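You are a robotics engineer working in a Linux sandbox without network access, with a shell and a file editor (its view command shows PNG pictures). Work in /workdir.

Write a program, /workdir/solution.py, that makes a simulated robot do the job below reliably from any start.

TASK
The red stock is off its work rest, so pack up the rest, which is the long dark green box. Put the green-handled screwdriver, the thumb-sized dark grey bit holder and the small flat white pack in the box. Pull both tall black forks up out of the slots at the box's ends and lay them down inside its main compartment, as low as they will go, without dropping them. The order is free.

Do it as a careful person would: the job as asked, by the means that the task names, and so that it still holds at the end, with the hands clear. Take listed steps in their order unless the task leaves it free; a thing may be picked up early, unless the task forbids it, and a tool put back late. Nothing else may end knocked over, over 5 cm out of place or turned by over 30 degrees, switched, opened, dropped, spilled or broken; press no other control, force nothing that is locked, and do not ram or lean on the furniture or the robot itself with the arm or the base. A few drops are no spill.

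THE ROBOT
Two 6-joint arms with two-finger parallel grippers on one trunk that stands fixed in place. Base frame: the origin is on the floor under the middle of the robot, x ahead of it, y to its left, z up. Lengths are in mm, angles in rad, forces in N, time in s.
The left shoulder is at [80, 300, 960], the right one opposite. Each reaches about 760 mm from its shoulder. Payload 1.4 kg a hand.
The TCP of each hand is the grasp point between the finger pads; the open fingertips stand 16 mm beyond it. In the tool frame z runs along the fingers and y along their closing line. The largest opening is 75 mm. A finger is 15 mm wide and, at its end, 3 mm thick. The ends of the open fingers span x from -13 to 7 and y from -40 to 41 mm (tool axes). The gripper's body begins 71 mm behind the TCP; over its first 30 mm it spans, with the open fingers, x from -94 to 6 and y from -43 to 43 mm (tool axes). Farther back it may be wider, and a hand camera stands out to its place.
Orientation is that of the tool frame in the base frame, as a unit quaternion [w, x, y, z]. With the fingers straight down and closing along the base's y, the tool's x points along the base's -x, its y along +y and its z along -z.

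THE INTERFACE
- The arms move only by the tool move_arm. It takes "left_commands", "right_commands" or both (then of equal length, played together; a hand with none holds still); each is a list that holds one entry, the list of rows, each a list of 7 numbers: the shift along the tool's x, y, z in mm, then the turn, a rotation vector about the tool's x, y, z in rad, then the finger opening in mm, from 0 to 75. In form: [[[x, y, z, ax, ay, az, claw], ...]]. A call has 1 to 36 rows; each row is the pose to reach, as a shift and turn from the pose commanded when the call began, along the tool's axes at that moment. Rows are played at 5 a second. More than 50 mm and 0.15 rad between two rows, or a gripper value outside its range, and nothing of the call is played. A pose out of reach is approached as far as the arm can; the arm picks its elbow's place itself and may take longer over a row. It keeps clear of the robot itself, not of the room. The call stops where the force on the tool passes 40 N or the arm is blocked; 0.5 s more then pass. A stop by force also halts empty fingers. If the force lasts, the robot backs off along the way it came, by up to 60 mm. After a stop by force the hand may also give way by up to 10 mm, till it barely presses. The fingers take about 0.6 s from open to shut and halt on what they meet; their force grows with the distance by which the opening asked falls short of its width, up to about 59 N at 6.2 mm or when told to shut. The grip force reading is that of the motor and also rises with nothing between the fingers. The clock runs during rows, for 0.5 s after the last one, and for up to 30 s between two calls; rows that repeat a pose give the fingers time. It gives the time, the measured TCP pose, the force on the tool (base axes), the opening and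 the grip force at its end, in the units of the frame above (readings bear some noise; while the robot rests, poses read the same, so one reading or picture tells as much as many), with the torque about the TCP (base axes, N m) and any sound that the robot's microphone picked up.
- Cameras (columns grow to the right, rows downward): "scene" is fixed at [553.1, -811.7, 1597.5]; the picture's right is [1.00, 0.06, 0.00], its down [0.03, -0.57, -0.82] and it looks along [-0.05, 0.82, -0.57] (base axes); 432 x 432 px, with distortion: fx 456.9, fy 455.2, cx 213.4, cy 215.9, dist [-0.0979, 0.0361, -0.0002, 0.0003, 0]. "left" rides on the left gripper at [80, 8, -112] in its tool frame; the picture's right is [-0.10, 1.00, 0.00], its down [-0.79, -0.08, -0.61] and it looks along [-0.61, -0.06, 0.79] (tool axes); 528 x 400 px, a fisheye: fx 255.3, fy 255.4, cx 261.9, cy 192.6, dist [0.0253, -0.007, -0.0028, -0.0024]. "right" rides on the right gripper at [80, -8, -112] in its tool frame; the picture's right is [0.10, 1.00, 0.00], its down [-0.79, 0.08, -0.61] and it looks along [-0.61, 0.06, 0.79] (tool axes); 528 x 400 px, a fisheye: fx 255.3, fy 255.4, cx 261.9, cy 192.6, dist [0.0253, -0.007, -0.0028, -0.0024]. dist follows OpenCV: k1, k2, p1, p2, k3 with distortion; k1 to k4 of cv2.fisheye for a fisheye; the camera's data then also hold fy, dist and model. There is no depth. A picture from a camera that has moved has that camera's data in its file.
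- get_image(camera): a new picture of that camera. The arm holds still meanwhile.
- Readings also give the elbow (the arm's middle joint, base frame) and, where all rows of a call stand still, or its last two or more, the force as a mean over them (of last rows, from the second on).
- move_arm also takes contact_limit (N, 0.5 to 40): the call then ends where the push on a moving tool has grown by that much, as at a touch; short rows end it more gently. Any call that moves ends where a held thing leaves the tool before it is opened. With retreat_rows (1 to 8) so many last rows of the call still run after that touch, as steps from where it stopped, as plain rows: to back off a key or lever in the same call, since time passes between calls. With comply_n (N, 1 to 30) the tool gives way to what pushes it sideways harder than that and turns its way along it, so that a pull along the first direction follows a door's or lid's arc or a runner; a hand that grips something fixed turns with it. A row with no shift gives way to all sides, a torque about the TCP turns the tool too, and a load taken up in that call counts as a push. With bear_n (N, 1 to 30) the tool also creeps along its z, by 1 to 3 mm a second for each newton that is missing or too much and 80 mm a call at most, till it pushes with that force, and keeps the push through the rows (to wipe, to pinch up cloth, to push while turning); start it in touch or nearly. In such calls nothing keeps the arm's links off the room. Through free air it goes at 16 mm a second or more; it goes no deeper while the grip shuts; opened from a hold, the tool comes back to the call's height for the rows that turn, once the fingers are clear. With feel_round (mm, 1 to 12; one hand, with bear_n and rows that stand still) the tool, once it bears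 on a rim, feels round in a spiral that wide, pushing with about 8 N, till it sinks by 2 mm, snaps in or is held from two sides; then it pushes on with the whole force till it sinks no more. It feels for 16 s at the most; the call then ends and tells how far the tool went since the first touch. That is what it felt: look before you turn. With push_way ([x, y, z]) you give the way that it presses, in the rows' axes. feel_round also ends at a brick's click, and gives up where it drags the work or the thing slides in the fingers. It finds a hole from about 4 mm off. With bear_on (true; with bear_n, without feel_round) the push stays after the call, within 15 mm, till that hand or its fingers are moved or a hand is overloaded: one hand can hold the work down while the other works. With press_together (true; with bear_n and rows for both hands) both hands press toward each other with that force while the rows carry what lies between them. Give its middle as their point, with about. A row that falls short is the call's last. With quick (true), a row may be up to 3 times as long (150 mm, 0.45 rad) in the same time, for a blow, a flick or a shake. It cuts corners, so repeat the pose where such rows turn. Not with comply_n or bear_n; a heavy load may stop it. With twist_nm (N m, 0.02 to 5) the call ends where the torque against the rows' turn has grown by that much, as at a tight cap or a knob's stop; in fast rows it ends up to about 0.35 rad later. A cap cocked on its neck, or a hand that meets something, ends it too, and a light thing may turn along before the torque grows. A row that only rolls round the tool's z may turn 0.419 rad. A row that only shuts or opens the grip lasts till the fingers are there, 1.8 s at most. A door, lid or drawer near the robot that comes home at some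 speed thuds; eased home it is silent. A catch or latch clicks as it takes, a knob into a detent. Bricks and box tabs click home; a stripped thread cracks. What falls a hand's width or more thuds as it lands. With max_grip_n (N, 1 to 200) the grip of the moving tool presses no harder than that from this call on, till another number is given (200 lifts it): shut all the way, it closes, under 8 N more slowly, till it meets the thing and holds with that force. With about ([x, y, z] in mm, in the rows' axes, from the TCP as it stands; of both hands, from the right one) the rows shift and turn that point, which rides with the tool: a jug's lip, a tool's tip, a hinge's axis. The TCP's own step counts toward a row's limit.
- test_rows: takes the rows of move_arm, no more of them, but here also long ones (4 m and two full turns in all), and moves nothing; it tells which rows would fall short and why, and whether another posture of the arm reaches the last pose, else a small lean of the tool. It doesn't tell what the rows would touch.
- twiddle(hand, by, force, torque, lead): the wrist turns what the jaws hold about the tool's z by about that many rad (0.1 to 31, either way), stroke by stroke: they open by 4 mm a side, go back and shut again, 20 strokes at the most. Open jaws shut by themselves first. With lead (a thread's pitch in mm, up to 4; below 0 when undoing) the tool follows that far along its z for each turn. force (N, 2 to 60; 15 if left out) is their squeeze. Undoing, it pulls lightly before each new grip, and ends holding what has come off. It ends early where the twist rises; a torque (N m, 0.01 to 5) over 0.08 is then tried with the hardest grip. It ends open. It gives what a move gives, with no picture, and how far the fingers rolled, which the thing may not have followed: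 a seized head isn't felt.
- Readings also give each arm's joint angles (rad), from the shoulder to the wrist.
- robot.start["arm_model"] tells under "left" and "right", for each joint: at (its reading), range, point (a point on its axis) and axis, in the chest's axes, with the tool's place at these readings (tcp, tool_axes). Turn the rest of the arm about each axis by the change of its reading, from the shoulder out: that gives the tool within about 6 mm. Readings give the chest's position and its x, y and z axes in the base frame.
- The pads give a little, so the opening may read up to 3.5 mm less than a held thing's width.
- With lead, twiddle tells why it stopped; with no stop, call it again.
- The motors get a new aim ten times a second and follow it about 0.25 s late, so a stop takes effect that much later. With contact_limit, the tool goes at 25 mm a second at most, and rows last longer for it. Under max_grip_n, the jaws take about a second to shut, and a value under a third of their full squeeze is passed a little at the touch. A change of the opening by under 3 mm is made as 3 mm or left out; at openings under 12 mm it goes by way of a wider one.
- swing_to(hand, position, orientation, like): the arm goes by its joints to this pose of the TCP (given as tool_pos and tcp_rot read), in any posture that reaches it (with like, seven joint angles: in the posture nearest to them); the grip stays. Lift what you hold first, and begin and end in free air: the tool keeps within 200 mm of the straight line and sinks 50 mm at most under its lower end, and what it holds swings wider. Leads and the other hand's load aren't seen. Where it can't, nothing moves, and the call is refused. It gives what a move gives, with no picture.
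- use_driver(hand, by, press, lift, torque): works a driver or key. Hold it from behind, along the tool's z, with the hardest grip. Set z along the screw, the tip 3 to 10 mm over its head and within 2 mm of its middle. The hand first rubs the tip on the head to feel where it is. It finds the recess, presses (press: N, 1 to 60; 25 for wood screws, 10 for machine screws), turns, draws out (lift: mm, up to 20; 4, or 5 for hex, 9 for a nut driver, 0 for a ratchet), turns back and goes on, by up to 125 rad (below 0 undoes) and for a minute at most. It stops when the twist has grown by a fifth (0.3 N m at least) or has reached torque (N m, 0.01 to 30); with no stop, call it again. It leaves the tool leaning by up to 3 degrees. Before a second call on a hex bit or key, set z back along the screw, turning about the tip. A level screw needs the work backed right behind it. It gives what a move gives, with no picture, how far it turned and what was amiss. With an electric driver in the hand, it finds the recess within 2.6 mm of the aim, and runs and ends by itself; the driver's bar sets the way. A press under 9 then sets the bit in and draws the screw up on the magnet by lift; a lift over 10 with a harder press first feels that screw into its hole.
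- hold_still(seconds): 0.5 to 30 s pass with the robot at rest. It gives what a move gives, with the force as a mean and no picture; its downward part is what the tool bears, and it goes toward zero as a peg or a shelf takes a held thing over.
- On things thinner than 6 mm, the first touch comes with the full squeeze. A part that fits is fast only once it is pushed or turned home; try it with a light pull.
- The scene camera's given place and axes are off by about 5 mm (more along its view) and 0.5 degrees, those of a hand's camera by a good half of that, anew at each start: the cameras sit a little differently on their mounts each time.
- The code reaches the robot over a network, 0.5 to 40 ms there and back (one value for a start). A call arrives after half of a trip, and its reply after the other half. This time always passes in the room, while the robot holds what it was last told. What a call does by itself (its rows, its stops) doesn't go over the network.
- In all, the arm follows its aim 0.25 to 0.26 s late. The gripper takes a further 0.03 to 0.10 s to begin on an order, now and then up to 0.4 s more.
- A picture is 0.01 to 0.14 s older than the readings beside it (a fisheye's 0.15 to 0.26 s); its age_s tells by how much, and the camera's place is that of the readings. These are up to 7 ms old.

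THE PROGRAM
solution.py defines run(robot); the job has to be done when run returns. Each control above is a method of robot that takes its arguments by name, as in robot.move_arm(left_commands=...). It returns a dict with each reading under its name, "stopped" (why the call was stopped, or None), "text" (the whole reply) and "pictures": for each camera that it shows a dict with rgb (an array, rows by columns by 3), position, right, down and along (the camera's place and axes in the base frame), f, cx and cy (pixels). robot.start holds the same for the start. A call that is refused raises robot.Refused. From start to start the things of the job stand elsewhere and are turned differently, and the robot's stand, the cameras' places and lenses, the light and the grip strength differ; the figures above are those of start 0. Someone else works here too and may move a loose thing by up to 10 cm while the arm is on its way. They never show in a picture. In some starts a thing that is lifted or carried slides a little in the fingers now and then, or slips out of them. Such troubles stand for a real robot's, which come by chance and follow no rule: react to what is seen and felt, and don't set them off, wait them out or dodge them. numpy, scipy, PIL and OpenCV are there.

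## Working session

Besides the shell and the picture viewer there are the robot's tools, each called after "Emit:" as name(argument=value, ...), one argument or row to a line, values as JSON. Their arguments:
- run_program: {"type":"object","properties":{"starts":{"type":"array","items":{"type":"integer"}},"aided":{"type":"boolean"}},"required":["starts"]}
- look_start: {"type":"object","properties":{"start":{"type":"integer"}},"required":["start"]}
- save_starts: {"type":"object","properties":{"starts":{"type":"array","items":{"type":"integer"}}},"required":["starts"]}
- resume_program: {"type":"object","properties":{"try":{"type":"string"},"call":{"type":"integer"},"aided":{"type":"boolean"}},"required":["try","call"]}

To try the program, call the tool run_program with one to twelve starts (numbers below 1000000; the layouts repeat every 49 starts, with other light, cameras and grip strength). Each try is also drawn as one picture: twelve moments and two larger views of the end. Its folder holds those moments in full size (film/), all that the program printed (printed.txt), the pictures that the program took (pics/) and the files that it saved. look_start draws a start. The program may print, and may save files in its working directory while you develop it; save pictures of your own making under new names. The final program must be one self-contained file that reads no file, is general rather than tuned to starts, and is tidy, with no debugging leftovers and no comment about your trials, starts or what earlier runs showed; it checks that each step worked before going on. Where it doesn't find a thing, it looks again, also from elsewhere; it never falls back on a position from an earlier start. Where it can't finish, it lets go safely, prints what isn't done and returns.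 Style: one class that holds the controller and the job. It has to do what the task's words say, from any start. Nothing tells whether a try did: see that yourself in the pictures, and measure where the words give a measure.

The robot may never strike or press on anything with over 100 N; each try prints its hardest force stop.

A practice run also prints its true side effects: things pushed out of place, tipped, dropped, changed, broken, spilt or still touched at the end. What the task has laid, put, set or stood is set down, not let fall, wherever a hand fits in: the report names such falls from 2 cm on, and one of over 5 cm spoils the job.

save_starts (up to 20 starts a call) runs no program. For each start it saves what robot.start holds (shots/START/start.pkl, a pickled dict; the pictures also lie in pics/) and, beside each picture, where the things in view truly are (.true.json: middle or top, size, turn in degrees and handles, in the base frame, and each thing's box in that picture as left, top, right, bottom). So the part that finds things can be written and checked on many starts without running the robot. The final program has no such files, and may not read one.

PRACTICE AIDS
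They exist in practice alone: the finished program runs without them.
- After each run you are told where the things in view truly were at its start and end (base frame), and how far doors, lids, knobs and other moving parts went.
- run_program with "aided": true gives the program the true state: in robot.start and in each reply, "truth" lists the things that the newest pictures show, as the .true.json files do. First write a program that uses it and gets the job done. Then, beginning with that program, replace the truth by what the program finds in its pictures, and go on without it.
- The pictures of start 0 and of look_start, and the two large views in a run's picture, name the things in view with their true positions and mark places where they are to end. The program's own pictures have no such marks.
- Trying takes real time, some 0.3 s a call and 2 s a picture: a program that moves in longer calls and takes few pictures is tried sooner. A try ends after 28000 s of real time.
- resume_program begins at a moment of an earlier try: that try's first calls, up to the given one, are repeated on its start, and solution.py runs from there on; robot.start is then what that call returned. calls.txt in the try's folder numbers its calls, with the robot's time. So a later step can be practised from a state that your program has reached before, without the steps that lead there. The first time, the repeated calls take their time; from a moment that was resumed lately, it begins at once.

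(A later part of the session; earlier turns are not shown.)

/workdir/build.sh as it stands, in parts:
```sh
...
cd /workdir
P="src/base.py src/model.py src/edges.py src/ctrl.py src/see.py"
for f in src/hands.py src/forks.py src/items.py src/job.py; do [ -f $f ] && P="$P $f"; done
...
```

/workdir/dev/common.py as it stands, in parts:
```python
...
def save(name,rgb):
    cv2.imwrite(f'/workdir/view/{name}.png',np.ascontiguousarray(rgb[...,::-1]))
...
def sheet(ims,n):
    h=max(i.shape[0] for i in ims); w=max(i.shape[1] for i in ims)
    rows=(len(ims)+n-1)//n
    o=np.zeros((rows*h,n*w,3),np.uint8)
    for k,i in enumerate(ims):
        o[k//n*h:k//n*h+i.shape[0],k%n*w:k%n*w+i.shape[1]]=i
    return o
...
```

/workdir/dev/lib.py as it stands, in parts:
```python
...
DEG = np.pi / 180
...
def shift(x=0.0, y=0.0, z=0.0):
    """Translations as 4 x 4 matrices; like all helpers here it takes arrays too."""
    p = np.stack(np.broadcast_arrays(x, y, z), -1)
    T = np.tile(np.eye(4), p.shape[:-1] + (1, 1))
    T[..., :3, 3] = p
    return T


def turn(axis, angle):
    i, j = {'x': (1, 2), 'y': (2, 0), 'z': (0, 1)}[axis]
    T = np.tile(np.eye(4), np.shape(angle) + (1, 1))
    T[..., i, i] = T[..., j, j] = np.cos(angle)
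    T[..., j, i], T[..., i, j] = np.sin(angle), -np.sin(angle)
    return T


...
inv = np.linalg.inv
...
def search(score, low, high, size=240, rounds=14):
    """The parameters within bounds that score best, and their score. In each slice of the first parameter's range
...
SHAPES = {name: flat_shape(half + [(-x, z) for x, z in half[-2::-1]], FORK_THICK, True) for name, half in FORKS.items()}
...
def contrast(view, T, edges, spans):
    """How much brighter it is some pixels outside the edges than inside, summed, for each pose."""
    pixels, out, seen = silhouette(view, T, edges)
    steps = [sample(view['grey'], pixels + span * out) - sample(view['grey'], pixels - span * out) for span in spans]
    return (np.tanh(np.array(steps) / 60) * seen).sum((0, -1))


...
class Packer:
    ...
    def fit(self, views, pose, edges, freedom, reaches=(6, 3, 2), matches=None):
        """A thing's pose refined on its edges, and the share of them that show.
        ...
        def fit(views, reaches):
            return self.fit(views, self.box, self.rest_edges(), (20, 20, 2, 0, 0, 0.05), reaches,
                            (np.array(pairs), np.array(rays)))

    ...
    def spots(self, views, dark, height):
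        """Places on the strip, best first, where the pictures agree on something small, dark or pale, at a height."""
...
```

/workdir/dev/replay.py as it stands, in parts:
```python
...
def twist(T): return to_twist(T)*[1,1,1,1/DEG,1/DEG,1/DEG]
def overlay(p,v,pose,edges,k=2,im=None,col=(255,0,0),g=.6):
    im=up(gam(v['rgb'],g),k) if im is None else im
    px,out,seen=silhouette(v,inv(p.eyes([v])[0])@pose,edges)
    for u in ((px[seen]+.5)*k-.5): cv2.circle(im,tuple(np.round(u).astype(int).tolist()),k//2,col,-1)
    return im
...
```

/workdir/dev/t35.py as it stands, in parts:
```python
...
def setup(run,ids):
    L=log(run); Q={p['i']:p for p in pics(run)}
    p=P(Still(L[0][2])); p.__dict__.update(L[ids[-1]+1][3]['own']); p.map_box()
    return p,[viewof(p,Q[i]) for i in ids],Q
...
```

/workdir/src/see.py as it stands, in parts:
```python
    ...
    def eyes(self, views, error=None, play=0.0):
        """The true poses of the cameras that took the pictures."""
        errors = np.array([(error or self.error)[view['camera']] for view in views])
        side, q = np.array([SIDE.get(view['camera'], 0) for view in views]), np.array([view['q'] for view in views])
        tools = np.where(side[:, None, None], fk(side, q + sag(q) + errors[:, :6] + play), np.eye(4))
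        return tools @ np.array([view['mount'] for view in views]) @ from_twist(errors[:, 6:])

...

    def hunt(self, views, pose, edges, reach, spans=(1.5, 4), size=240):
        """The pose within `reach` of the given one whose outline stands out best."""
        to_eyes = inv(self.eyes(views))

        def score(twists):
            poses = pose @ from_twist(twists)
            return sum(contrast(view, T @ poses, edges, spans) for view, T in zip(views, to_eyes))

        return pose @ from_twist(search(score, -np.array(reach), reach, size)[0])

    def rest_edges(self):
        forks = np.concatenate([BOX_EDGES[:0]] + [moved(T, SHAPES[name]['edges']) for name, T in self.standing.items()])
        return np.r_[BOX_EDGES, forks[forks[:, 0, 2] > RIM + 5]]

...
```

```bash
cd /workdir; for s in 0; do grep -nE "#|: |=" runs/015_start$s/printed.txt | grep -v "get_image\|hold_still" | cut -c1-220 | head -150; done
```

```text
2:   # box 0.4140127388535032 [628.2 -48.1 900.    0.   -0.   -0. ]
53:   # cal 0.5109423849933006 [624.8 -54.8 901.   -0.    0.   -0. ] {'left': array([ 0.7,  0.4,  0.3,  0.6, -1.4,  1.7, -1. , -0.5, -7.1]), 'right': array([-1.7,  0.3,  0.6,  4.2,  0.7,  2.1,  2.4,  0.8,  3.7]), 'scene'
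55:   # cans {'degreaser': (array([22.8, -0.1, 38.3]), np.float64(26.354048301627714)), 'oil can': (array([  1. , 114.2,  42.7]), np.float64(-92.92980191570604))}
73:   # candidate pack 0.62 [-293. -135.] [-296.3 -140.4    0.6    0.    -0.    71.2] [0. 0. 1.]
74:   # candidate pack 0.38 [ -62. -408.] [ -61.7 -408.7    0.1    0.     0.    88.6] [0. 0. 1.]
75:screwdriver: it is not to be seen on the bench
93:   # candidate bit holder 0.39 [-191.   72.] [-184.4   76.5   -0.5    0.     0.   -52.9] [0. 0. 1.]
94:   # candidate pack 0.54 [-299. -150.] [-297.3 -142.2    0.    -0.    -0.  -109.2] [0. 0. 1.]
95:screwdriver: it is not to be seen on the bench
112:   # candidate bit holder 0.37 [-191.   66.] [-186.8   69.6   -0.8    0.    -0.    35.3] [0. 0. 1.]
113:   # candidate pack 0.63 [-296. -150.] [-296.3 -142.3   -0.1    0.     0.    69.2] [0. 0. 1.]
114:screwdriver: it is not to be seen on the bench
132:   # candidate pack 0.58 [-296. -141.] [-296.6 -140.2    0.7   -0.     0.    71.1] [0. 0. 1.]
133:   # candidate pack 0.36 [-296. -138.] [-299.9 -132.6    0.    -0.     0.    89.5] [1. 0. 0.]
134:screwdriver: it is not to be seen on the bench
152:   # candidate pack 0.62 [-293. -135.] [-296.3 -140.4    0.6   -0.     0.    70.7] [0. 0. 1.]
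153:bit holder: it is not to be seen on the bench
171:   # candidate bit holder 0.36 [-191.   72.] [-184.1   79.8   -0.2   -0.    -0.    -7.3] [0. 0. 1.]
172:   # candidate pack 0.64 [-299. -150.] [-297.1 -142.    -0.2   -0.    -0.  -109.2] [0. 0. 1.]
173:bit holder: it is not to be seen on the bench
190:   # candidate screwdriver 0.37 [-230.  159.] [-240.5  165.3    0.2   -0.    -0.   -22.3] [1. 0. 0.]
191:   # candidate pack 0.68 [-296. -150.] [-296.4 -142.4   -0.2    0.     0.    69.5] [0. 0. 1.]
192:   # candidate pack 0.42 [-293.  192.] [-280.8  202.3    0.    -0.    -0.    89.2] [ 0. -1.  0.]
193:bit holder: it is not to be seen on the bench
211:   # candidate bit holder 0.37 [-191.   72.] [-184.6   74.5   -0.6   -0.     0.    77.7] [0. 0. 1.]
212:   # candidate pack 0.6 [-296. -141.] [-296.6 -139.6    0.4   -0.    -0.    70.6] [0. 0. 1.]
213:bit holder: it is not to be seen on the bench
214:   # item pack right -2.8964715228076936 [360.   35.6 -28.3  15.    0.  -59.5  30.    3.3   1.2   0.3   1. ]
219:   # refind pack 0.4230769230769231 [-1.6  1.5  0.2  0.  -0.   0.9]
243:   # check box 0.4519015659955257 [ 0.   1.5  0.  -0.  -0.   0. ]
254:   # lowered 1.931684487057355
258:   = green hex driver     [-259.  176.   11.] {'yaw': -90.0, 'tilt': 92, 'foot_top_z': [894.0, 928.0]}
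259:   = grey bit holder      [-184.   72.   26.] {'yaw': -136.0, 'tilt': 0, 'foot_top_z': [900.0, 952.0]}
260:   = white patch pack     [-58.  27.  42.] {'yaw': -87.0, 'tilt': 1, 'foot_top_z': [917.0, 968.0]}
274:   = green hex driver     [-259.  176.   11.] {'yaw': -90.0, 'tilt': 92, 'foot_top_z': [894.0, 928.0]}
275:   = green range box      [630. -40. 957.] {'yaw': -90.0, 'tilt': 0, 'foot_top_z': [900.0, 1015.0]}
276:   = grey bit holder      [-184.   72.   26.] {'yaw': -136.0, 'tilt': 0, 'foot_top_z': [900.0, 952.0]}
277:   = white patch pack     [-58.  27.  37.] {'yaw': -87.0, 'tilt': 0, 'foot_top_z': [912.0, 962.0]}
279:   # release wide fork left 1.0 -86.44935655171675 [  4.1 136.9  38.1  20.8  21.1   4.  -15.   21.2  -3.4] [[  20.  -105.    53.6]]
280:   # release wide fork left -1.0 -748.4818601306438 [  6.5 129.3  42.   -8.2  25.6   4.   -1.2  -1.4 -12.9] [[ 40.  -70.   90.7]]
286:   # check box 0.49213483146067416 [ 0.2  1.1 -0.  -0.  -0.  -0. ]
287:   # slot 0.5801526717557252 [ 0.1  1.  -0.7 -0.  -0.   0. ]
304:   # held 0.5130434782608696 [-3.9  0.2 -2.6 -0.1 -0.5  0.3]
305:   # release wide fork left 1.0 -86.41819227692643 [  4.4  92.7  26.   27.3  21.4   4.  -14.   20.2  -4.7] [[  20.  -105.    53.6]]
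306:   # release wide fork left -1.0 -4827.589944987965 [ 6.3 59.4 41.1 10.  29.4  4.  -0.5 -0.1 -0.8] [[ 40.  -70.   90.7]]
311:   # check box 0.48606811145510836 [-1.2  1.4  0.  -0.  -0.   0. ]
324:   # lowered 1.8493728251165618
328:   = narrow rest fork     [  -2. -260.  165.] {'yaw': -90.0, 'tilt': 0, 'foot_top_z': [950.0, 1181.0]}
329:   = wide rest fork       [  32. -111.   74.] {'yaw': -28.0, 'tilt': 75, 'foot_top_z': [912.0, 1037.0]}
339:   = narrow rest fork     [  -2. -260.  165.] {'yaw': -90.0, 'tilt': 0, 'foot_top_z': [950.0, 1181.0]}
340:   = wide rest fork       [  32. -113.   53.] {'yaw': -100.0, 'tilt': 75, 'foot_top_z': [912.0, 994.0]}
349:   = green hex driver     [-259.  176.   11.] {'yaw': -90.0, 'tilt': 92, 'foot_top_z': [894.0, 928.0]}
350:   = green range box      [630. -40. 957.] {'yaw': -90.0, 'tilt': 0, 'foot_top_z': [900.0, 1015.0]}
351:   = narrow rest fork     [  -2. -260.  165.] {'yaw': -90.0, 'tilt': 0, 'foot_top_z': [950.0, 1181.0]}
352:   = wide rest fork       [  32. -113.   53.] {'yaw': -100.0, 'tilt': 75, 'foot_top_z': [912.0, 994.0]}
353:   # release narrow fork right 1.0 -112.1701157689288 [  2.1 133.2  26.1  15.2  20.3   4.    1.6  16.3   0.2] [[   0.  -115.    79.1]]
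354:   # release narrow fork right -1.0 -115.43639852420691 [ 3.7 89.  34.7 14.  24.3  4.  -6.  16.7  5.8] [[ 10.  -90.   86.2]]
360:   # check box 0.5075528700906344 [-0.2 -0.   0.  -0.  -0.  -0. ]
361:   # slot 0.5238095238095238 [-3.  -0.4  1.  -0.  -0.  -0. ]
379:   # held 0.29457364341085274 [-2.4  0.3  0.4  0.1 -0.8 -0.1]
380:   # release narrow fork right 1.0 -112.12296778328466 [  2.6 128.   29.1  15.8  20.2   4.    2.   15.6  -0.2] [[   0.  -115.    79.1]]
381:   # release narrow fork right -1.0 -118.58767612552033 [  2.4  48.5  39.4 -16.7  51.1   4.  -16.3   1.3  -9.2] [[  0.  -90.   86.4]]
386:   # check box 0.460431654676259 [-1.   0.6  0.   0.  -0.  -0. ]
397:   # lowered 1.9540867557393327
401:   = narrow rest fork     [  11. -105.  104.] {'yaw': -30.0, 'tilt': 75, 'foot_top_z': [942.0, 1066.0]}
402:   = wide rest fork       [  33. -113.   53.] {'yaw': -98.0, 'tilt': 75, 'foot_top_z': [912.0, 994.0]}
412:   = narrow rest fork     [ -10. -118.   85.] {'yaw': -69.0, 'tilt': 75, 'foot_top_z': [933.0, 1037.0]}
413:   = wide rest fork       [  32. -113.   53.] {'yaw': -101.0, 'tilt': 75, 'foot_top_z': [912.0, 994.0]}
422:   = green hex driver     [-259.  176.   11.] {'yaw': -90.0, 'tilt': 92, 'foot_top_z': [894.0, 928.0]}
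423:   = green range box      [630. -40. 957.] {'yaw': -90.0, 'tilt': 0, 'foot_top_z': [900.0, 1015.0]}
424:   = narrow rest fork     [ -10. -116.   76.] {'yaw': -101.0, 'tilt': 75, 'foot_top_z': [933.0, 1019.0]}
425:   = wide rest fork       [  32. -113.   53.] {'yaw': -101.0, 'tilt': 75, 'foot_top_z': [912.0, 994.0]}
426:Not packed: screwdriver, bit holder
```

View /workdir/runs/015_start14/film.png

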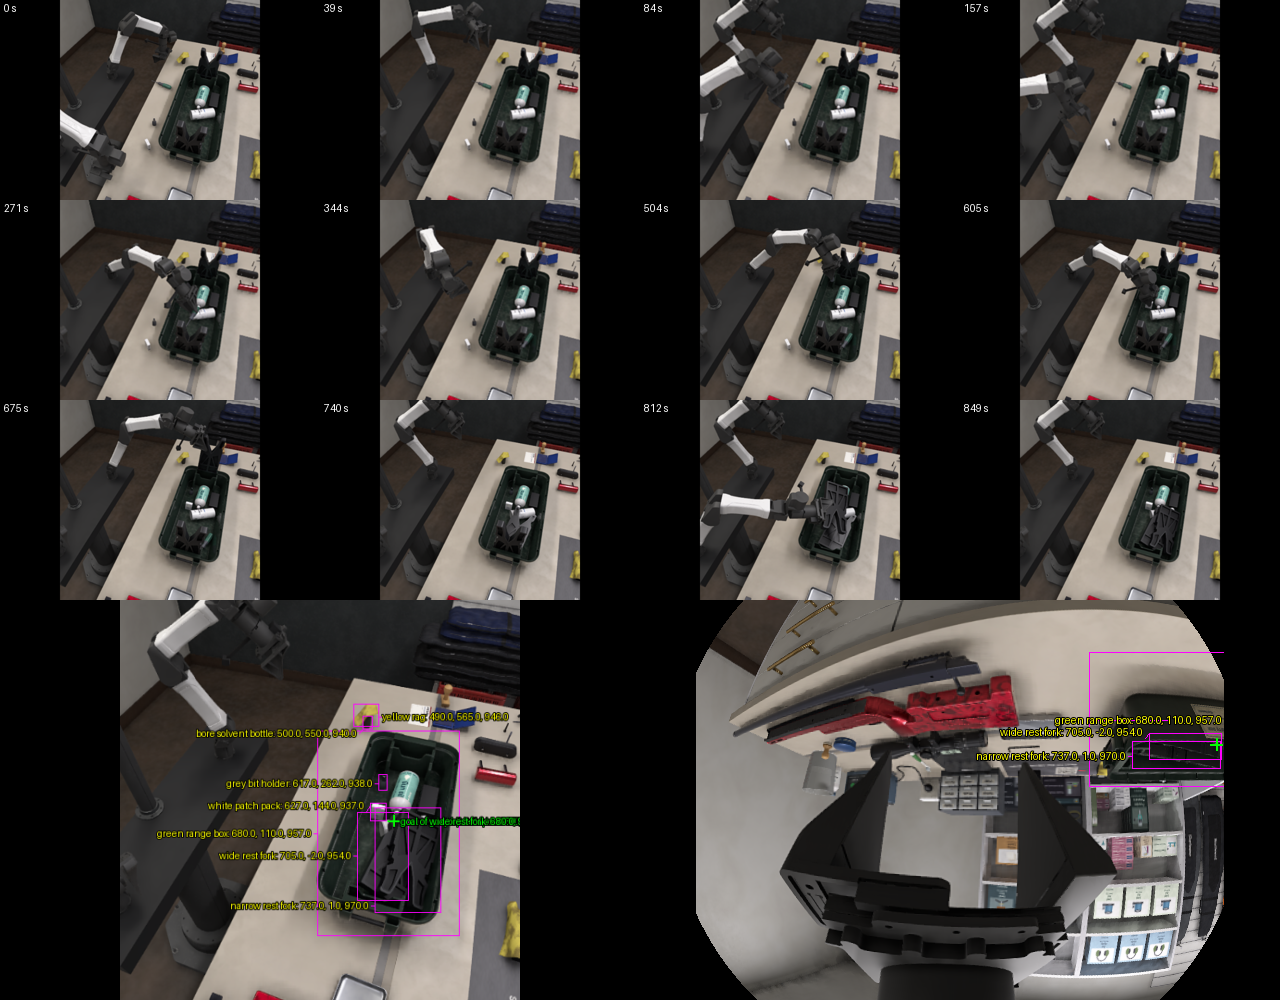

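```bash
cd /workdir/dev; cat common.py replay.py t35.py; sed -n 50,76p ../runs/015_start0/printed.txt | cut -c1-250
```

```text
import pickle, json, glob, os, numpy as np, cv2
def starts():
    return sorted(int(os.path.basename(p)) for p in glob.glob('/workdir/shots/*') if os.path.exists(p+'/start.pkl'))
def load(s):
    d=pickle.load(open(f'/workdir/shots/{s}/start.pkl','rb'))
    T={}
    for c in ['scene','left','right']:
        for t in json.load(open(f'/workdir/shots/{s}/pics/000_{c}.true.json'))['things']:
            T.setdefault(t['name'],t)
    return d,T
def save(name,rgb):
    cv2.imwrite(f'/workdir/view/{name}.png',np.ascontiguousarray(rgb[...,::-1]))
def up(rgb,k):
    return cv2.resize(rgb,None,fx=k,fy=k,interpolation=cv2.INTER_CUBIC)
def sheet(ims,n):
    h=max(i.shape[0] for i in ims); w=max(i.shape[1] for i in ims)
    rows=(len(ims)+n-1)//n
    o=np.zeros((rows*h,n*w,3),np.uint8)
    for k,i in enumerate(ims):
        o[k//n*h:k//n*h+i.shape[0],k%n*w:k%n*w+i.shape[1]]=i
    return o
def label(im,t):
    im=np.ascontiguousarray(im).copy()
    cv2.putText(im,str(t),(5,20),0,0.6,(255,255,0),2); return im
def rundir(n):
    n,_,s=str(n).partition(':'); return sorted(glob.glob(f'/workdir/runs/{int(n):03d}_'+(f'start{s}' if s else '*')))[0]
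def log(n): return pickle.load(open(rundir(n)+'/log.pkl','rb'))
def pics(n):
    L=pickle.load(open(rundir(n)+'/log.pkl','rb')); o=[]
    for i,(name,k,r,x) in enumerate(L):
        if name=='get_image':
            c=k['camera']; p=dict(r['pictures'][c]); p.update(i=i,cam=c,state=x['last'],truth=r.get('truth')); o.append(p)
    return o
def gam(im,g=0.6): return (255*(im/255.)**g).astype(np.uint8)
def grid(im,x0,y0,sx,sy,step=20):
    im=np.ascontiguousarray(im).copy()
    for x in range(-1000,1400,step):
        u=int(round((x-x0)/sx))
        if 0<=u<im.shape[1]: im[::4,u]=(255,0,0); cv2.putText(im,str(x),(u+1,10),0,0.35,(255,255,0))
        u=int(round((x-y0)/sy))
        if 0<=u<im.shape[0]: im[u,::4]=(255,0,0); cv2.putText(im,str(x),(0,u-1),0,0.35,(255,255,0))
    return im
import time
from common import *
from lib import *
np.set_printoptions(precision=1,suppress=True,linewidth=200)
class Still:
    """answers get_image from given pictures"""
    def __init__(s,start): s.start=start; s.pics=start['pictures']
    def hold_still(s,**k): return {}
    def get_image(s,camera): return dict(pictures={camera:s.pics[camera]})
def viewof(p,pic):
    p.state=pic['state']; p.robot.pics={pic['cam']:pic}; return p.look(pic['cam'])
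def show(p):
    for c,w in p.error.items(): print('  ',c,w[:6]/DEG,'mount',w[6:9],w[9:]/DEG)
def twist(T): return to_twist(T)*[1,1,1,1/DEG,1/DEG,1/DEG]
def overlay(p,v,pose,edges,k=2,im=None,col=(255,0,0),g=.6):
    im=up(gam(v['rgb'],g),k) if im is None else im
    px,out,seen=silhouette(v,inv(p.eyes([v])[0])@pose,edges)
    for u in ((px[seen]+.5)*k-.5): cv2.circle(im,tuple(np.round(u).astype(int).tolist()),k//2,col,-1)
    return im
def tint(v):
    im=gam(v['rgb']).copy(); im[v['mask']==0,0]=160; return im
from replay import *
import sys
class P(Packer):
    def note(s,*a): print('    ',*a)
def setup(run,ids):
    L=log(run); Q={p['i']:p for p in pics(run)}
    p=P(Still(L[0][2])); p.__dict__.update(L[ids[-1]+1][3]['own']); p.map_box()
    return p,[viewof(p,Q[i]) for i in ids],Q
if __name__=='__main__':
  ims=[]
  for run,ids in (('14:14',(50,53,56)),('14:14',(201,205,209)),('14:11',(50,54,57))):
    p,views,Q=setup(run,ids); print(run,ids,p.box[:3,3])
    print({t['name']:np.array(t['centre'])-p.box[:3,3] for t in Q[ids[0]]['truth'] if any(k in t['name'] for k in ('hex driver','bit holder','patch pack'))})
    others=[]; im=[None]*3
    for name in STOWING:
        t=time.time(); pose=p.find_item(name,views,others); print(name,None if pose is None else twist(inv(p.box)@pose),'%.1fs'%(time.time()-t))
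        if pose is not None:
            others.append(bounds(name,pose))
            a,e=max(SHAPES[name]['lies'],key=lambda l:l[0][2,:3]@pose[2,:3])
            im=[overlay(p,v,pose@inv(a),e,2,i) for v,i in zip(views,im)]
    ims+=[i[:800] for i in im[1:]]
  save('a',cv2.resize(sheet(ims,2),None,fx=.7,fy=.7,interpolation=cv2.INTER_AREA))
 49  120s hold_still {'seconds': 0.7}
 50  121s get_image {'camera': 'right'}
 51  126s r n 24 at [-358.9 -342.   261.8] q [-25. -25.  85.  80.  89.  -1.] F [0.7, 1.5, -1.2] w 74.9 0.1  
   # cal 0.5109423849933006 [624.8 -54.8 901.   -0.    0.   -0. ] {'left': array([ 0.7,  0.4,  0.3,  0.6, -1.4,  1.7, -1. , -0.5, -7.1]), 'right': array([-1.7,  0.3,  0.6,  4.2,  0.7,  2.1,  2.4,  0.8,  3.7]), 'scene': array([0., 0., 0., 0., 0., 0., 
 52  131s get_image {'camera': 'scene'}
   # cans {'degreaser': (array([22.8, -0.1, 38.3]), np.float64(26.354048301627714)), 'oil can': (array([  1. , 114.2,  42.7]), np.float64(-92.92980191570604))}
 53  174s r n 18 at [-256.8 -333.5  140.5] q [-34.   6.  90.  80.  69.  66.] F [-2.0, 2.4, -1.8] w 74.9 0.2  
 54  175s hold_still {'seconds': 0.7}
 55  176s get_image {'camera': 'right'}
 56  178s r n 6 at [-257.2 -206.6  144.2] q [ -7. -11. 106.  67.  77. 100.] F [4.8, -2.7, 3.4] w 74.9 0.1  
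 57  178s hold_still {'seconds': 0.7}
 58  179s get_image {'camera': 'right'}
 59  181s r n 18 at [-363.5 -344.2  261.7] q [-24. -25.  85.  80.  91.   1.] F [1.0, 1.2, -1.0] w 74.9 0.1  
 60  184s l n 19 at [-238.1  261.5  216.1] q [ 26.   5.  72.  79. 100. -57.] F [0.8, 1.1, 1.5] w 74.9 0.0  
 61  186s l n 18 at [-306.8  -28.7  140.1] q [  68.   30.   59.   81.  111. -103.] F [1.3, 0.8, 1.2] w 74.9 0.2  
 62  187s hold_still {'seconds': 0.7}
 63  187s get_image {'camera': 'left'}
 64  192s l n 23 at [-277.5  116.   122.4] q [41. 22. 68. 78. 94. -4.] F [4.5, -3.7, 3.9] w 74.9 0.1  
 65  195s l n 22 at [-225.3  171.8  152.2] q [16. 13. 77. 75. 80. 84.] F [2.1, -1.1, 0.8] w 74.9 0.0  
 66  196s hold_still {'seconds': 0.7}
 67  197s get_image {'camera': 'left'}
 68  200s l n 14 at [-386.6  433.4  261.6] q [-25. -25.  85.  80.  90.  -0.] F [1.0, 0.1, 2.0] w 74.9 0.1  
 69  200s get_image {'camera': 'scene'}
   # candidate pack 0.62 [-293. -135.] [-296.3 -140.4    0.6    0.    -0.    71.2] [0. 0. 1.]
   # candidate pack 0.38 [ -62. -408.] [ -61.7 -408.7    0.1    0.     0.    88.6] [0. 0. 1.]
screwdriver: it is not to be seen on the bench
 70  234s r n 22 at [-273.7 -281.5  138.5] q [-26. -16. 114.  66.  69. 103.] F [0.7, 0.9, 0.9] w 74.9 0.1  
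```

```bash
cd /workdir/dev; cat > t41.py <<'E'
from t35 import *
p,views,Q=setup('15:0',(55,58,63,67,69))
ims=[]
poses={'screwdriver':p.box@shift(-235,170.1,0)@turn('z',167.5*DEG),'bit holder':p.box@shift(-184,72,0)}
for v in views:
    im=None
    for n,T in poses.items():
        im=overlay(p,v,T,SHAPES[n]['lies'][0][1],2,im,g=.8)
    ims.append(im[:800])
save('a',cv2.resize(sheet(ims[1:],2),None,fx=.75,fy=.75,interpolation=cv2.INTER_AREA))
for n,T in poses.items():
    e=SHAPES[n]['lies'][0][1]
    for v in views:
        P_,s=p.fit([v],T,e,(3,3,1,0,0,.1),(4,2)); print(n,v['camera'],round(s,2),twist(inv(T)@P_))
    P_,s=p.fit(views,T,e,(3,3,1,0,0,.1),(4,2)); print(n,'all',round(s,2),twist(inv(T)@P_))
E
python t41.py
```

```text
screwdriver right 0.0 [ 0.  0.  0. -0.  0.  0.]
screwdriver right 0.0 [ 0.  0.  0. -0.  0.  0.]
screwdriver left 0.5 [-0.8  3.7 -0.3 -0.  -0.   1. ]
screwdriver left 0.79 [-0.8  0.3  0.7 -0.   0.   0.4]
screwdriver scene 0.67 [-2.3  0.7 -0.2  0.  -0.   1.8]
screwdriver all 0.62 [-1.3  1.5 -0.2 -0.   0.   0.4]
bit holder right 0.0 [ 0.  0.  0. -0.  0. -0.]
bit holder right 0.0 [ 0.  0.  0. -0.  0. -0.]
bit holder left 0.0 [ 0.  0.  0. -0.  0. -0.]
bit holder left 0.23 [-2.1  0.6 -0.1  0.  -0.   0.5]
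bit holder scene 0.85 [ 0.4  0.7  0.1 -0.   0.   0.5]
bit holder all 0.28 [-0.4  0.  -0.2  0.   0.   1.2]
```

View /workdir/view/a.png

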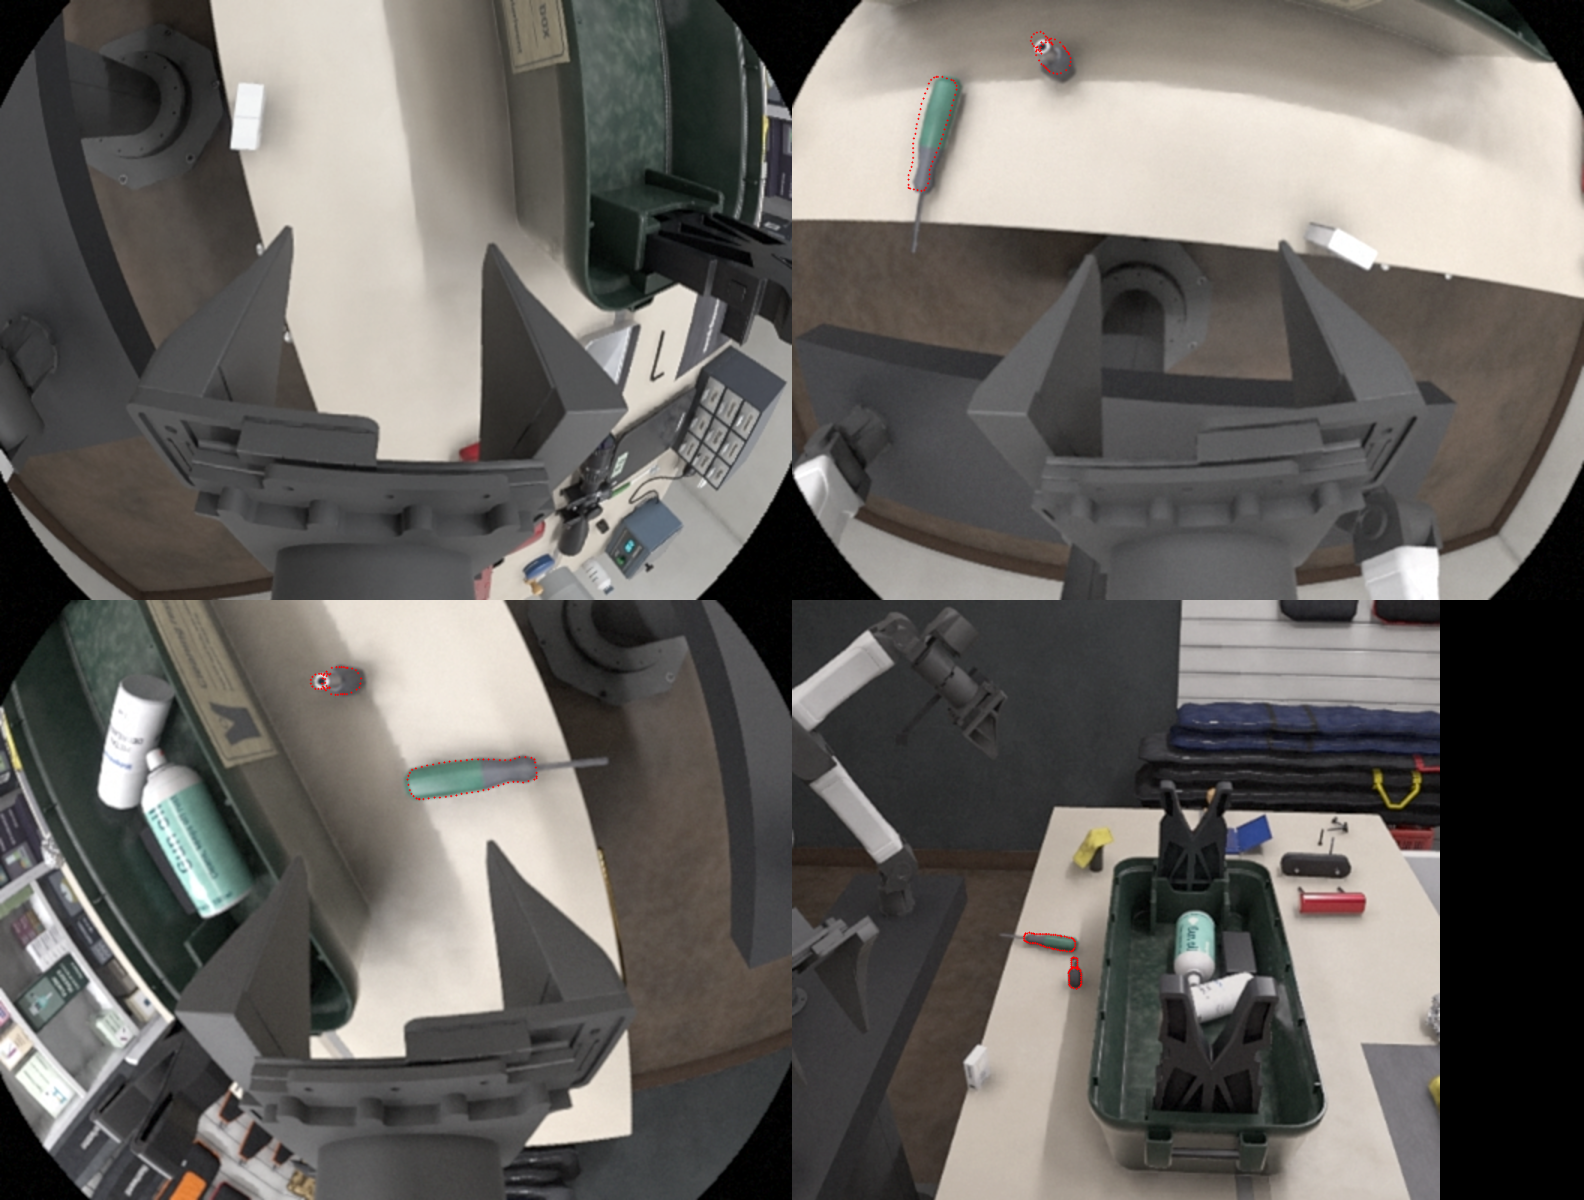

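```bash
cd /workdir/dev; cat >> t41.py <<'E'
for dark,h in ((True,12.5),(True,20),(False,50)):
    print(dark,h,(inv(p.box)@p.spots(views,dark,h))[:8,:2,3].tolist())
E
python t41.py | tail -3; for s in 14 11; do echo == $s; grep -nE "#|: " ../runs/015_start$s/printed.txt | grep -v "get_image\|hold_still\| = " | cut -c1-200; done
```

```text
True 12.5 [[-224.0, 159.0], [-191.0, 74.99999999999999], [-308.00000000000006, -137.99999999999997], [-281.0, -144.0], [-320.00000000000006, 44.99999999999999], [-311.0, 80.99999999999999], [-314.0, -188.99999999999997]]
True 20 [[-227.00000000000006, 155.99999999999997], [-191.00000000000006, 72.0], [-308.00000000000006, -137.99999999999997], [-317.00000000000006, 44.999999999999986], [-281.00000000000006, -146.99999999999994], [-62.0, 308.99999999999994], [-311.00000000000006, 84.0], [-314.0, -183.0]]
False 50 [[-293.0, -134.99999999999997], [-98.0, -402.0], [-80.0, 327.0], [-62.000000000000114, -408.0], [-188.00000000000006, 69.0], [-284.00000000000006, 131.99999999999997], [-260.0, 326.99999999999994], [-155.00000000000006, 69.0]]
== 14
2:   # box 0.5805471124620061 [681.7 119.6 900.    0.   -0.    0. ]
54:   # cal 0.46864548494983277 [676.2 103.2 899.5   0.    0.   -0. ] {'left': array([ 1.4, -0.1,  1.3,  0.1,  0.4, -6.9,  1.4, -0.2, -4.3]), 'right': array([-0.8,  0.4,  0.6,  3.3,  0.6, -0.9,  0.4, 
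56:   # cans {'degreaser': (array([22.1,  1.3, 38.3]), np.float64(-153.79454568880715)), 'oil can': (array([  0.6, 114.8,  42.6]), np.float64(-92.502147344335))}
74:   # candidate screwdriver 0.64 [-230.  159.] [-233.8  168.1   -0.1   -0.    -0.   168.4] [1. 0. 0.]
75:   # candidate bit holder 0.36 [-206. -123.] [-204.8 -122.5   -0.3    0.    -0.  -132.9] [0. 0. 1.]
76:   # candidate pack 0.81 [-185. -261.] [-190.3 -255.1   -0.6   -0.     0.   -45.1] [0. 0. 1.]
77:   # item screwdriver left -16.59001652733128 [ 332.5    5.9   -0.1    0.3    6.8    4.1 -102.1   72.   -16.6  -43.     8.2]
82:   # refind screwdriver 0.7258064516129032 [ 2.7 -0.9  0.6 -0.   0.  -1.4]
108:   # check box 0.5806451612903226 [-1.   0.6  0.  -0.   0.   0. ]
118:   # lowered 1.4057320515174188
162:   # candidate bit holder 0.4 [-209. -120.] [-204.5 -119.5   -0.4   -0.     0.   -65.5] [0. 0. 1.]
163:   # candidate bit holder 0.37 [-209. -120.] [-204.8 -115.8    0.5    0.    -0.   112.9] [1. 0. 0.]
164:   # candidate pack 0.81 [-188. -258.] [-190.9 -254.1   -0.5    0.     0.   135.1] [0. 0. 1.]
165:   # item bit holder left -4.3217829821344464 [ 72.4  27.7  22.3   5.    5.4 -64.1 149.9  -0.   -0.5   0.4   1. ]
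170:   # refind bit holder 0.28846153846153844 [-2.4 -6.8  0.2  0.   0.   0. ]
171:bit holder: it is no longer where it was
190:   # candidate bit holder 0.41 [-206. -123.] [-204.1 -120.9   -1.2    0.    -0.    48.5] [0. 0. 1.]
191:   # candidate pack 0.76 [-188. -258.] [-190.2 -255.8   -0.6   -0.     0.   134.9] [0. 0. 1.]
192:   # item bit holder left -4.3459128937389275 [-130.1   26.7   14.7    5.     5.4  -64.1  150.1   -0.3    0.2   -0.6    1. ]
197:   # refind bit holder 0.4807692307692308 [-0.1  2.   0.1  0.   0.  -0. ]
223:   # check box 0.49007936507936506 [ 0.2  1.6 -0.  -0.  -0.  -0. ]
233:   # lowered 2.0906605745834375
258:   # item pack left -3.632294235948833 [259.9  40.6 -27.   17.    0.2 -58.2  32.1  -0.2   0.2   1.8   1. ]
263:   # refind pack 0.8076923076923077 [ 1.  -0.  -0.   0.   0.   0.2]
289:   # check box 0.48804780876494025 [-0.2 -0.7 -0.  -0.  -0.   0. ]
300:   # lowered 1.9409533758910447
324:   # release wide fork left 1.0 -84.92578860236884 [  4.7 139.3  40.4  20.7  24.3   4.   -7.6  21.3  -1.4] [[  20.  -110.    53.3]]
325:   # release wide fork left -1.0 -223.5339674892603 [  6.4 126.5  42.   -5.4  18.    4.5 -13.   14.4 -18.9] [[ 40.  -70.   90.9]]
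331:   # check box 0.555793991416309 [-0.2  0.5  0.   0.  -0.   0. ]
332:   # slot 0.5474452554744526 [-1.4  0.7 -0.1 -0.  -0.   0. ]
349:   # held 0.525 [-3.5  0.3 -0.9 -0.   0.4 -0.1]
350:   # release wide fork left 1.0 -84.83348897607526 [  4.5 150.9  26.5  40.5  24.2   4.   -4.1  19.   -7.9] [[  20.  -110.    53.3]]
351:   # release wide fork left -1.0 -1375.5194239668247 [  6.8 131.6  39.9 -19.   18.7   4.    0.1  -0.1   0.1] [[ 40.  -70.   90.9]]
356:   # check box 0.5517241379310345 [-1.1  1.   0.   0.   0.   0. ]
369:   # lowered 2.310210665663515
397:   # release narrow fork right 1.0 -123.51267506849815 [  1.6 105.4  32.5   7.2  25.6  13.3  -1.7  14.6  22.9] [[ -10.  -115.    78.5]]
398:   # release narrow fork right -1.0 -119.1943250634616 [ 3.8 99.4 35.4 16.6 26.6  4.  -9.7 16.6  4.6] [[ 10.  -85.   87.3]]
404:   # check box 0.49722222222222223 [-0.  -0.9 -0.   0.   0.   0. ]
405:   # slot 0.3873239436619718 [-1.2 -1.3  0.1  0.  -0.  -0. ]
422:   # held 0.43884892086330934 [-5.8  0.1  1.1 -0.2  0.5 -0.1]
423:   # release narrow fork right 1.0 -181.17789267125036 [  1.3  55.6  22.5 -14.1  21.6   8.8  22.9  21.7  21.1] [[ -10.  -115.    78.5]]
424:   # release narrow fork right -1.0 -119.33031075949991 [  3.2 104.8  22.8  31.6  26.2   4.   -6.4  15.8   6.7] [[ 10.  -85.   87.3]]
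429:   # check box 0.5380710659898477 [ 0.2 -1.2  0.   0.   0.   0. ]
437:   # lowered 1.8518009343691848
== 11
2:   # box 0.40425531914893614 [686.  -91.8 900.   -0.   -0.    0. ]
54:   # cal 0.530187074829932 [681.7 -85.8 897.4  -0.    0.    0. ] {'left': array([-0.2,  0.1,  1.1,  0.1,  1.1, -1.9,  2. , -0. , -6.7]), 'right': array([ 0.8, -0.2,  1.4, -1.1,  1.3, -2.3,  0.9,  0
56:   # cans {'degreaser': (array([25.4,  1.5, 38.1]), np.float64(26.28735596175259)), 'oil can': (array([ -0. , 113.9,  42.5]), np.float64(-93.24344864507533))}
73:   # candidate screwdriver 0.64 [-269.  180.] [-232.6  169.4   -0.5   -0.    -0.   167.6] [1. 0. 0.]
74:   # candidate bit holder 0.53 [-239.  102.] [-238.3   97.1   -0.5   -0.     0.   138.5] [0. 0. 1.]
75:   # candidate pack 0.7 [-266.  -99.] [-267.7 -107.6   -0.8   -0.     0.    82.3] [0. 0. 1.]
76:   # candidate pack 0.48 [-269. -108.] [-269.2 -117.8    0.1    0.    -0.    80.7] [1. 0. 0.]
77:   # item screwdriver right -14.184176258473485 [-227.   -14.     0.     7.5    7.     0.8 -110.   107.2   -8.   -25.5    8.8]
82:   # refind screwdriver 0.6333333333333333 [ 3.7  3.4  0.3 -0.   0.   0.1]
109:   # check box 0.5415282392026578 [ 0.2  0.2 -0.  -0.   0.   0. ]
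122:   # lowered 1.463653915552355
146:   # item bit holder left -21.4415376792865 [-242.9   40.6    4.2    5.     6.9  -53.1  146.5    5.1   -5.6    0.3   15.2]
147:   # item bit holder right -22.11582903150021 [-106.5   40.     4.     5.     7.   -54.    30.    -6.8    7.7    0.5   15.2]
153:   # refind bit holder 0.5192307692307693 [ 3.7 -0.2  0.1  0.   0.   0. ]
179:   # check box 0.447463768115942 [-0.6  0.6 -0.  -0.  -0.  -0. ]
188:   # lowered 1.4553260744466159
208:   # item pack right -7.149581453684829 [-317.1   41.7   27.7   16.9    5.5  -53.2   30.    -4.9    5.2    0.5    1. ]
214:   # refind pack 0.8076923076923077 [-2.   1.5 -0.3 -0.   0.   0.4]
238:   # check box 0.4407484407484408 [-0.9  0.9  0.   0.   0.  -0. ]
251:   # lowered 3.49714034879888
273:   # release wide fork left 1.0 -245.2037387710566 [  0.7 153.1  35.2  19.8  20.1  26.3  -8.3   5.1 -10.6] [[ -20. -110.   50.]]
274:   # release wide fork left -1.0 -2544.6656498444654 [  6.2 146.9  27.6 -30.   34.9   4.    5.3  -0.1   8.2] [[ 40. -75.  91.]]
280:   # check box 0.4531590413943355 [-0.2  0.7 -0.  -0.  -0.  -0. ]
281:   # slot 0.5163398692810458 [-0.4  1.2 -0.9 -0.  -0.   0. ]
298:   # held 0.34710743801652894 [-1.2 -0.  -0.1 -0.1 -0.5  0.1]
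299:   # release wide fork left 1.0 -543.6020710989455 [  0.2 101.6  42.  -12.8  33.3  19.9 -22.9  22.9 -14.9] [[ -20. -110.   50.]]
300:   # release wide fork left -1.0 -5424.845268499623 [  6.7 160.   25.8 -30.   28.6   4.    0.1  -0.1  -0.2] [[ 40. -75.  91.]]
301:   # release wide fork right 1.0 -85.15015223648916 [  4.8 145.4  33.3  -8.3  25.8   4.   -1.9  22.9   7.3] [[  20.  -110.    53.1]]
302:   # release wide fork right -1.0 -85.17204623123408 [ 4.9 40.6 22.  -2.6 23.6  4.  -2.2 17.4  6.2] [[  20.  -100.    55.8]]
303:   # hand over -8.17493764597425 [-124.5   19.4  254.8  -15.8  -19.8   55.8]
310:   # offered 0.0 [ 0.  0.  0. -0. -0. -0.]
328:   # held 0.4435483870967742 [ 1.1 -0.2 -1.5  0.4  0.4  0.3]
329:   # release wide fork right 1.0 -85.0625166868848 [  4.2 123.9  31.1 -10.5  25.1   4.   -5.4  21.7   8.1] [[  20.  -110.    53.1]]
330:   # release wide fork right -1.0 -121.07768917176338 [ 6.7 63.6 41.5 28.4 16.5  4.   2.4  7.5 -1.3] [[ 40. -75.  91.]]
335:   # check box 0.45112781954887216 [-1.5 -0.2  0.  -0.  -0.  -0. ]
346:   # lowered 1.73233353978142
375:   # release narrow fork right 1.0 -111.92535963204078 [  2.9 135.4  23.8  12.7  23.    4.    0.8  18.3   2.9] [[   0.  -115.    78.3]]
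376:   # release narrow fork right -1.0 -116.47630947387941 [ 3.6 95.8 28.8 12.6 25.9  4.  -8.7 18.   3.7] [[ 10.  -85.   87.2]]
382:   # check box 0.44021739130434784 [-0.4  1.4 -0.  -0.  -0.  -0. ]
383:   # slot 0.544 [-1.2  2.2 -0.6 -0.  -0.  -0. ]
402:   # held 0.3524590163934426 [-2.5  0.4  1.2  0.   1.4  0. ]
403:   # release narrow fork right 1.0 -111.99778502143813 [  1.4 133.5  28.3 -22.1  23.8   4.   -0.4  22.7   2.5] [[ -10.  -115.    78.3]]
404:   # release narrow fork right -1.0 -119.61156667416239 [  0.8 155.6  32.7   5.1  41.9   4.   -9.7  17.4   6.2] [[-20.  -80.   88.6]]
409:   # check box 0.5070422535211268 [-1.5  0.  -0.  -0.  -0.  -0. ]
419:   # lowered 1.9711188659132297
```

```bash
cd /workdir; python - <<'E'
import re
s=open('src/see.py').read()
old=s[s.index("    def hunt("):s.index("    def rest_edges")]
new='''    def hunt(self, views, seeds, edges, reach, spans=(1.5, 4), size=240):
        """The pose whose outline stands out best, within `reach` (x, y and turn) of one of the seeds."""
        seeds, to_eyes = np.reshape(seeds, (-1, 4, 4)), inv(self.eyes(views))

        def poses(X):
            return seeds[X[..., 0].astype(int)] @ shift(X[..., 1], X[..., 2]) @ turn('z', X[..., 3])

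        def score(X):
            return sum(contrast(view, T @ poses(X), edges, spans) for view, T in zip(views, to_eyes))

        return poses(search(score, [0, *np.negative(reach)], [len(seeds) - 0.01, *reach], size)[0])

'''
s=s.replace(old,new)
s=re.sub(r"\((\w+), (\w+), 0, 0, 0, ([\w.]+)\)(, \(\d, \d\), \d+\)|, size=|\)\n)",r"(\1, \2, \3)\4",s)
open('src/see.py','w').write(s)
E
grep -n "self.hunt\|self.fit" src/*.py
```

```text
src/forks.py:87:            box, share = self.fit(views, self.box, self.rest_edges(), (3, 3, 2, 0, 0, 0.005))
src/forks.py:105:        pose, share = self.fit(views, self.pose(hand), edges, (4, 1, 4, 0.01, 0.1, 0.01))
src/forks.py:137:            seen, share = self.fit(views, pose, SHAPES[name]['edges'], (4, 4, 4, 0.02, 0.02, 0.02))
src/see.py:92:        self.box = self.hunt(views, shift(620, 0, BENCH), edges[::4], (200, 350, 0.4), (3, 8), 1000)
src/see.py:93:        self.box = self.hunt(views, self.box, edges[::2], (60, 60, 0.2), size=600)
src/see.py:94:        self.box, share = self.fit(views, self.box, edges, (10, 10, 0, 0, 0, 0.03), (4, 2))
src/see.py:102:        box, share = self.fit(views, self.box, edges, (5, 5, 0.01))
src/see.py:105:            other = self.hunt(views, self.box, edges[::3], (120, 120, 0.5), (2, 6), 600)
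src/see.py:106:            other, better = self.fit(views, other, edges, (5, 5, 0.02))
src/see.py:138:            return self.fit(views, self.box, self.rest_edges(), (20, 20, 2, 0, 0, 0.05), reaches,
src/see.py:146:            self.box = self.hunt(views, self.box, self.rest_edges()[::3], (50, 50, 0.05))
src/see.py:155:        seen = self.hunt([scene], self.box, edges[::2], (50, 50, 0.06))
src/see.py:156:        seen, _ = self.fit([scene], seen, edges, (10, 10, 6, 0.01, 0.01, 0.03), (4, 3, 2))
src/see.py:168:                pose = self.hunt(views, self.box @ shift(z=FLOOR), edges[::3], (80, 200, np.pi), (2, 6), 600)
src/see.py:169:                ends = [self.hunt(views, pose @ turn('z', yaw), edges[::2], (25, 4, 0.05), size=64) for yaw in (0, np.pi)]
src/see.py:170:                pose, share = max((self.fit(views, T, edges, (3, 3, 0.5, 0, 0, 0.05), (4, 2)) for T in ends), key=lambda fit: fit[1])
src/see.py:209:                pose = self.hunt(views, spot, edges[::2], (reach, reach, np.pi), size=int(64 + 4 * reach))
src/see.py:210:                pose, share = self.fit(views, pose, edges, (3, 3, 1, 0, 0, 0.1), (4, 2))
src/see.py:241:        pose = self.hunt(views, before, edges, (8, 8, spin), size=64)
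src/see.py:242:        pose, share = self.fit(views, pose, edges, (3, 3, 1, 0, 0, spin), (4, 2))
```

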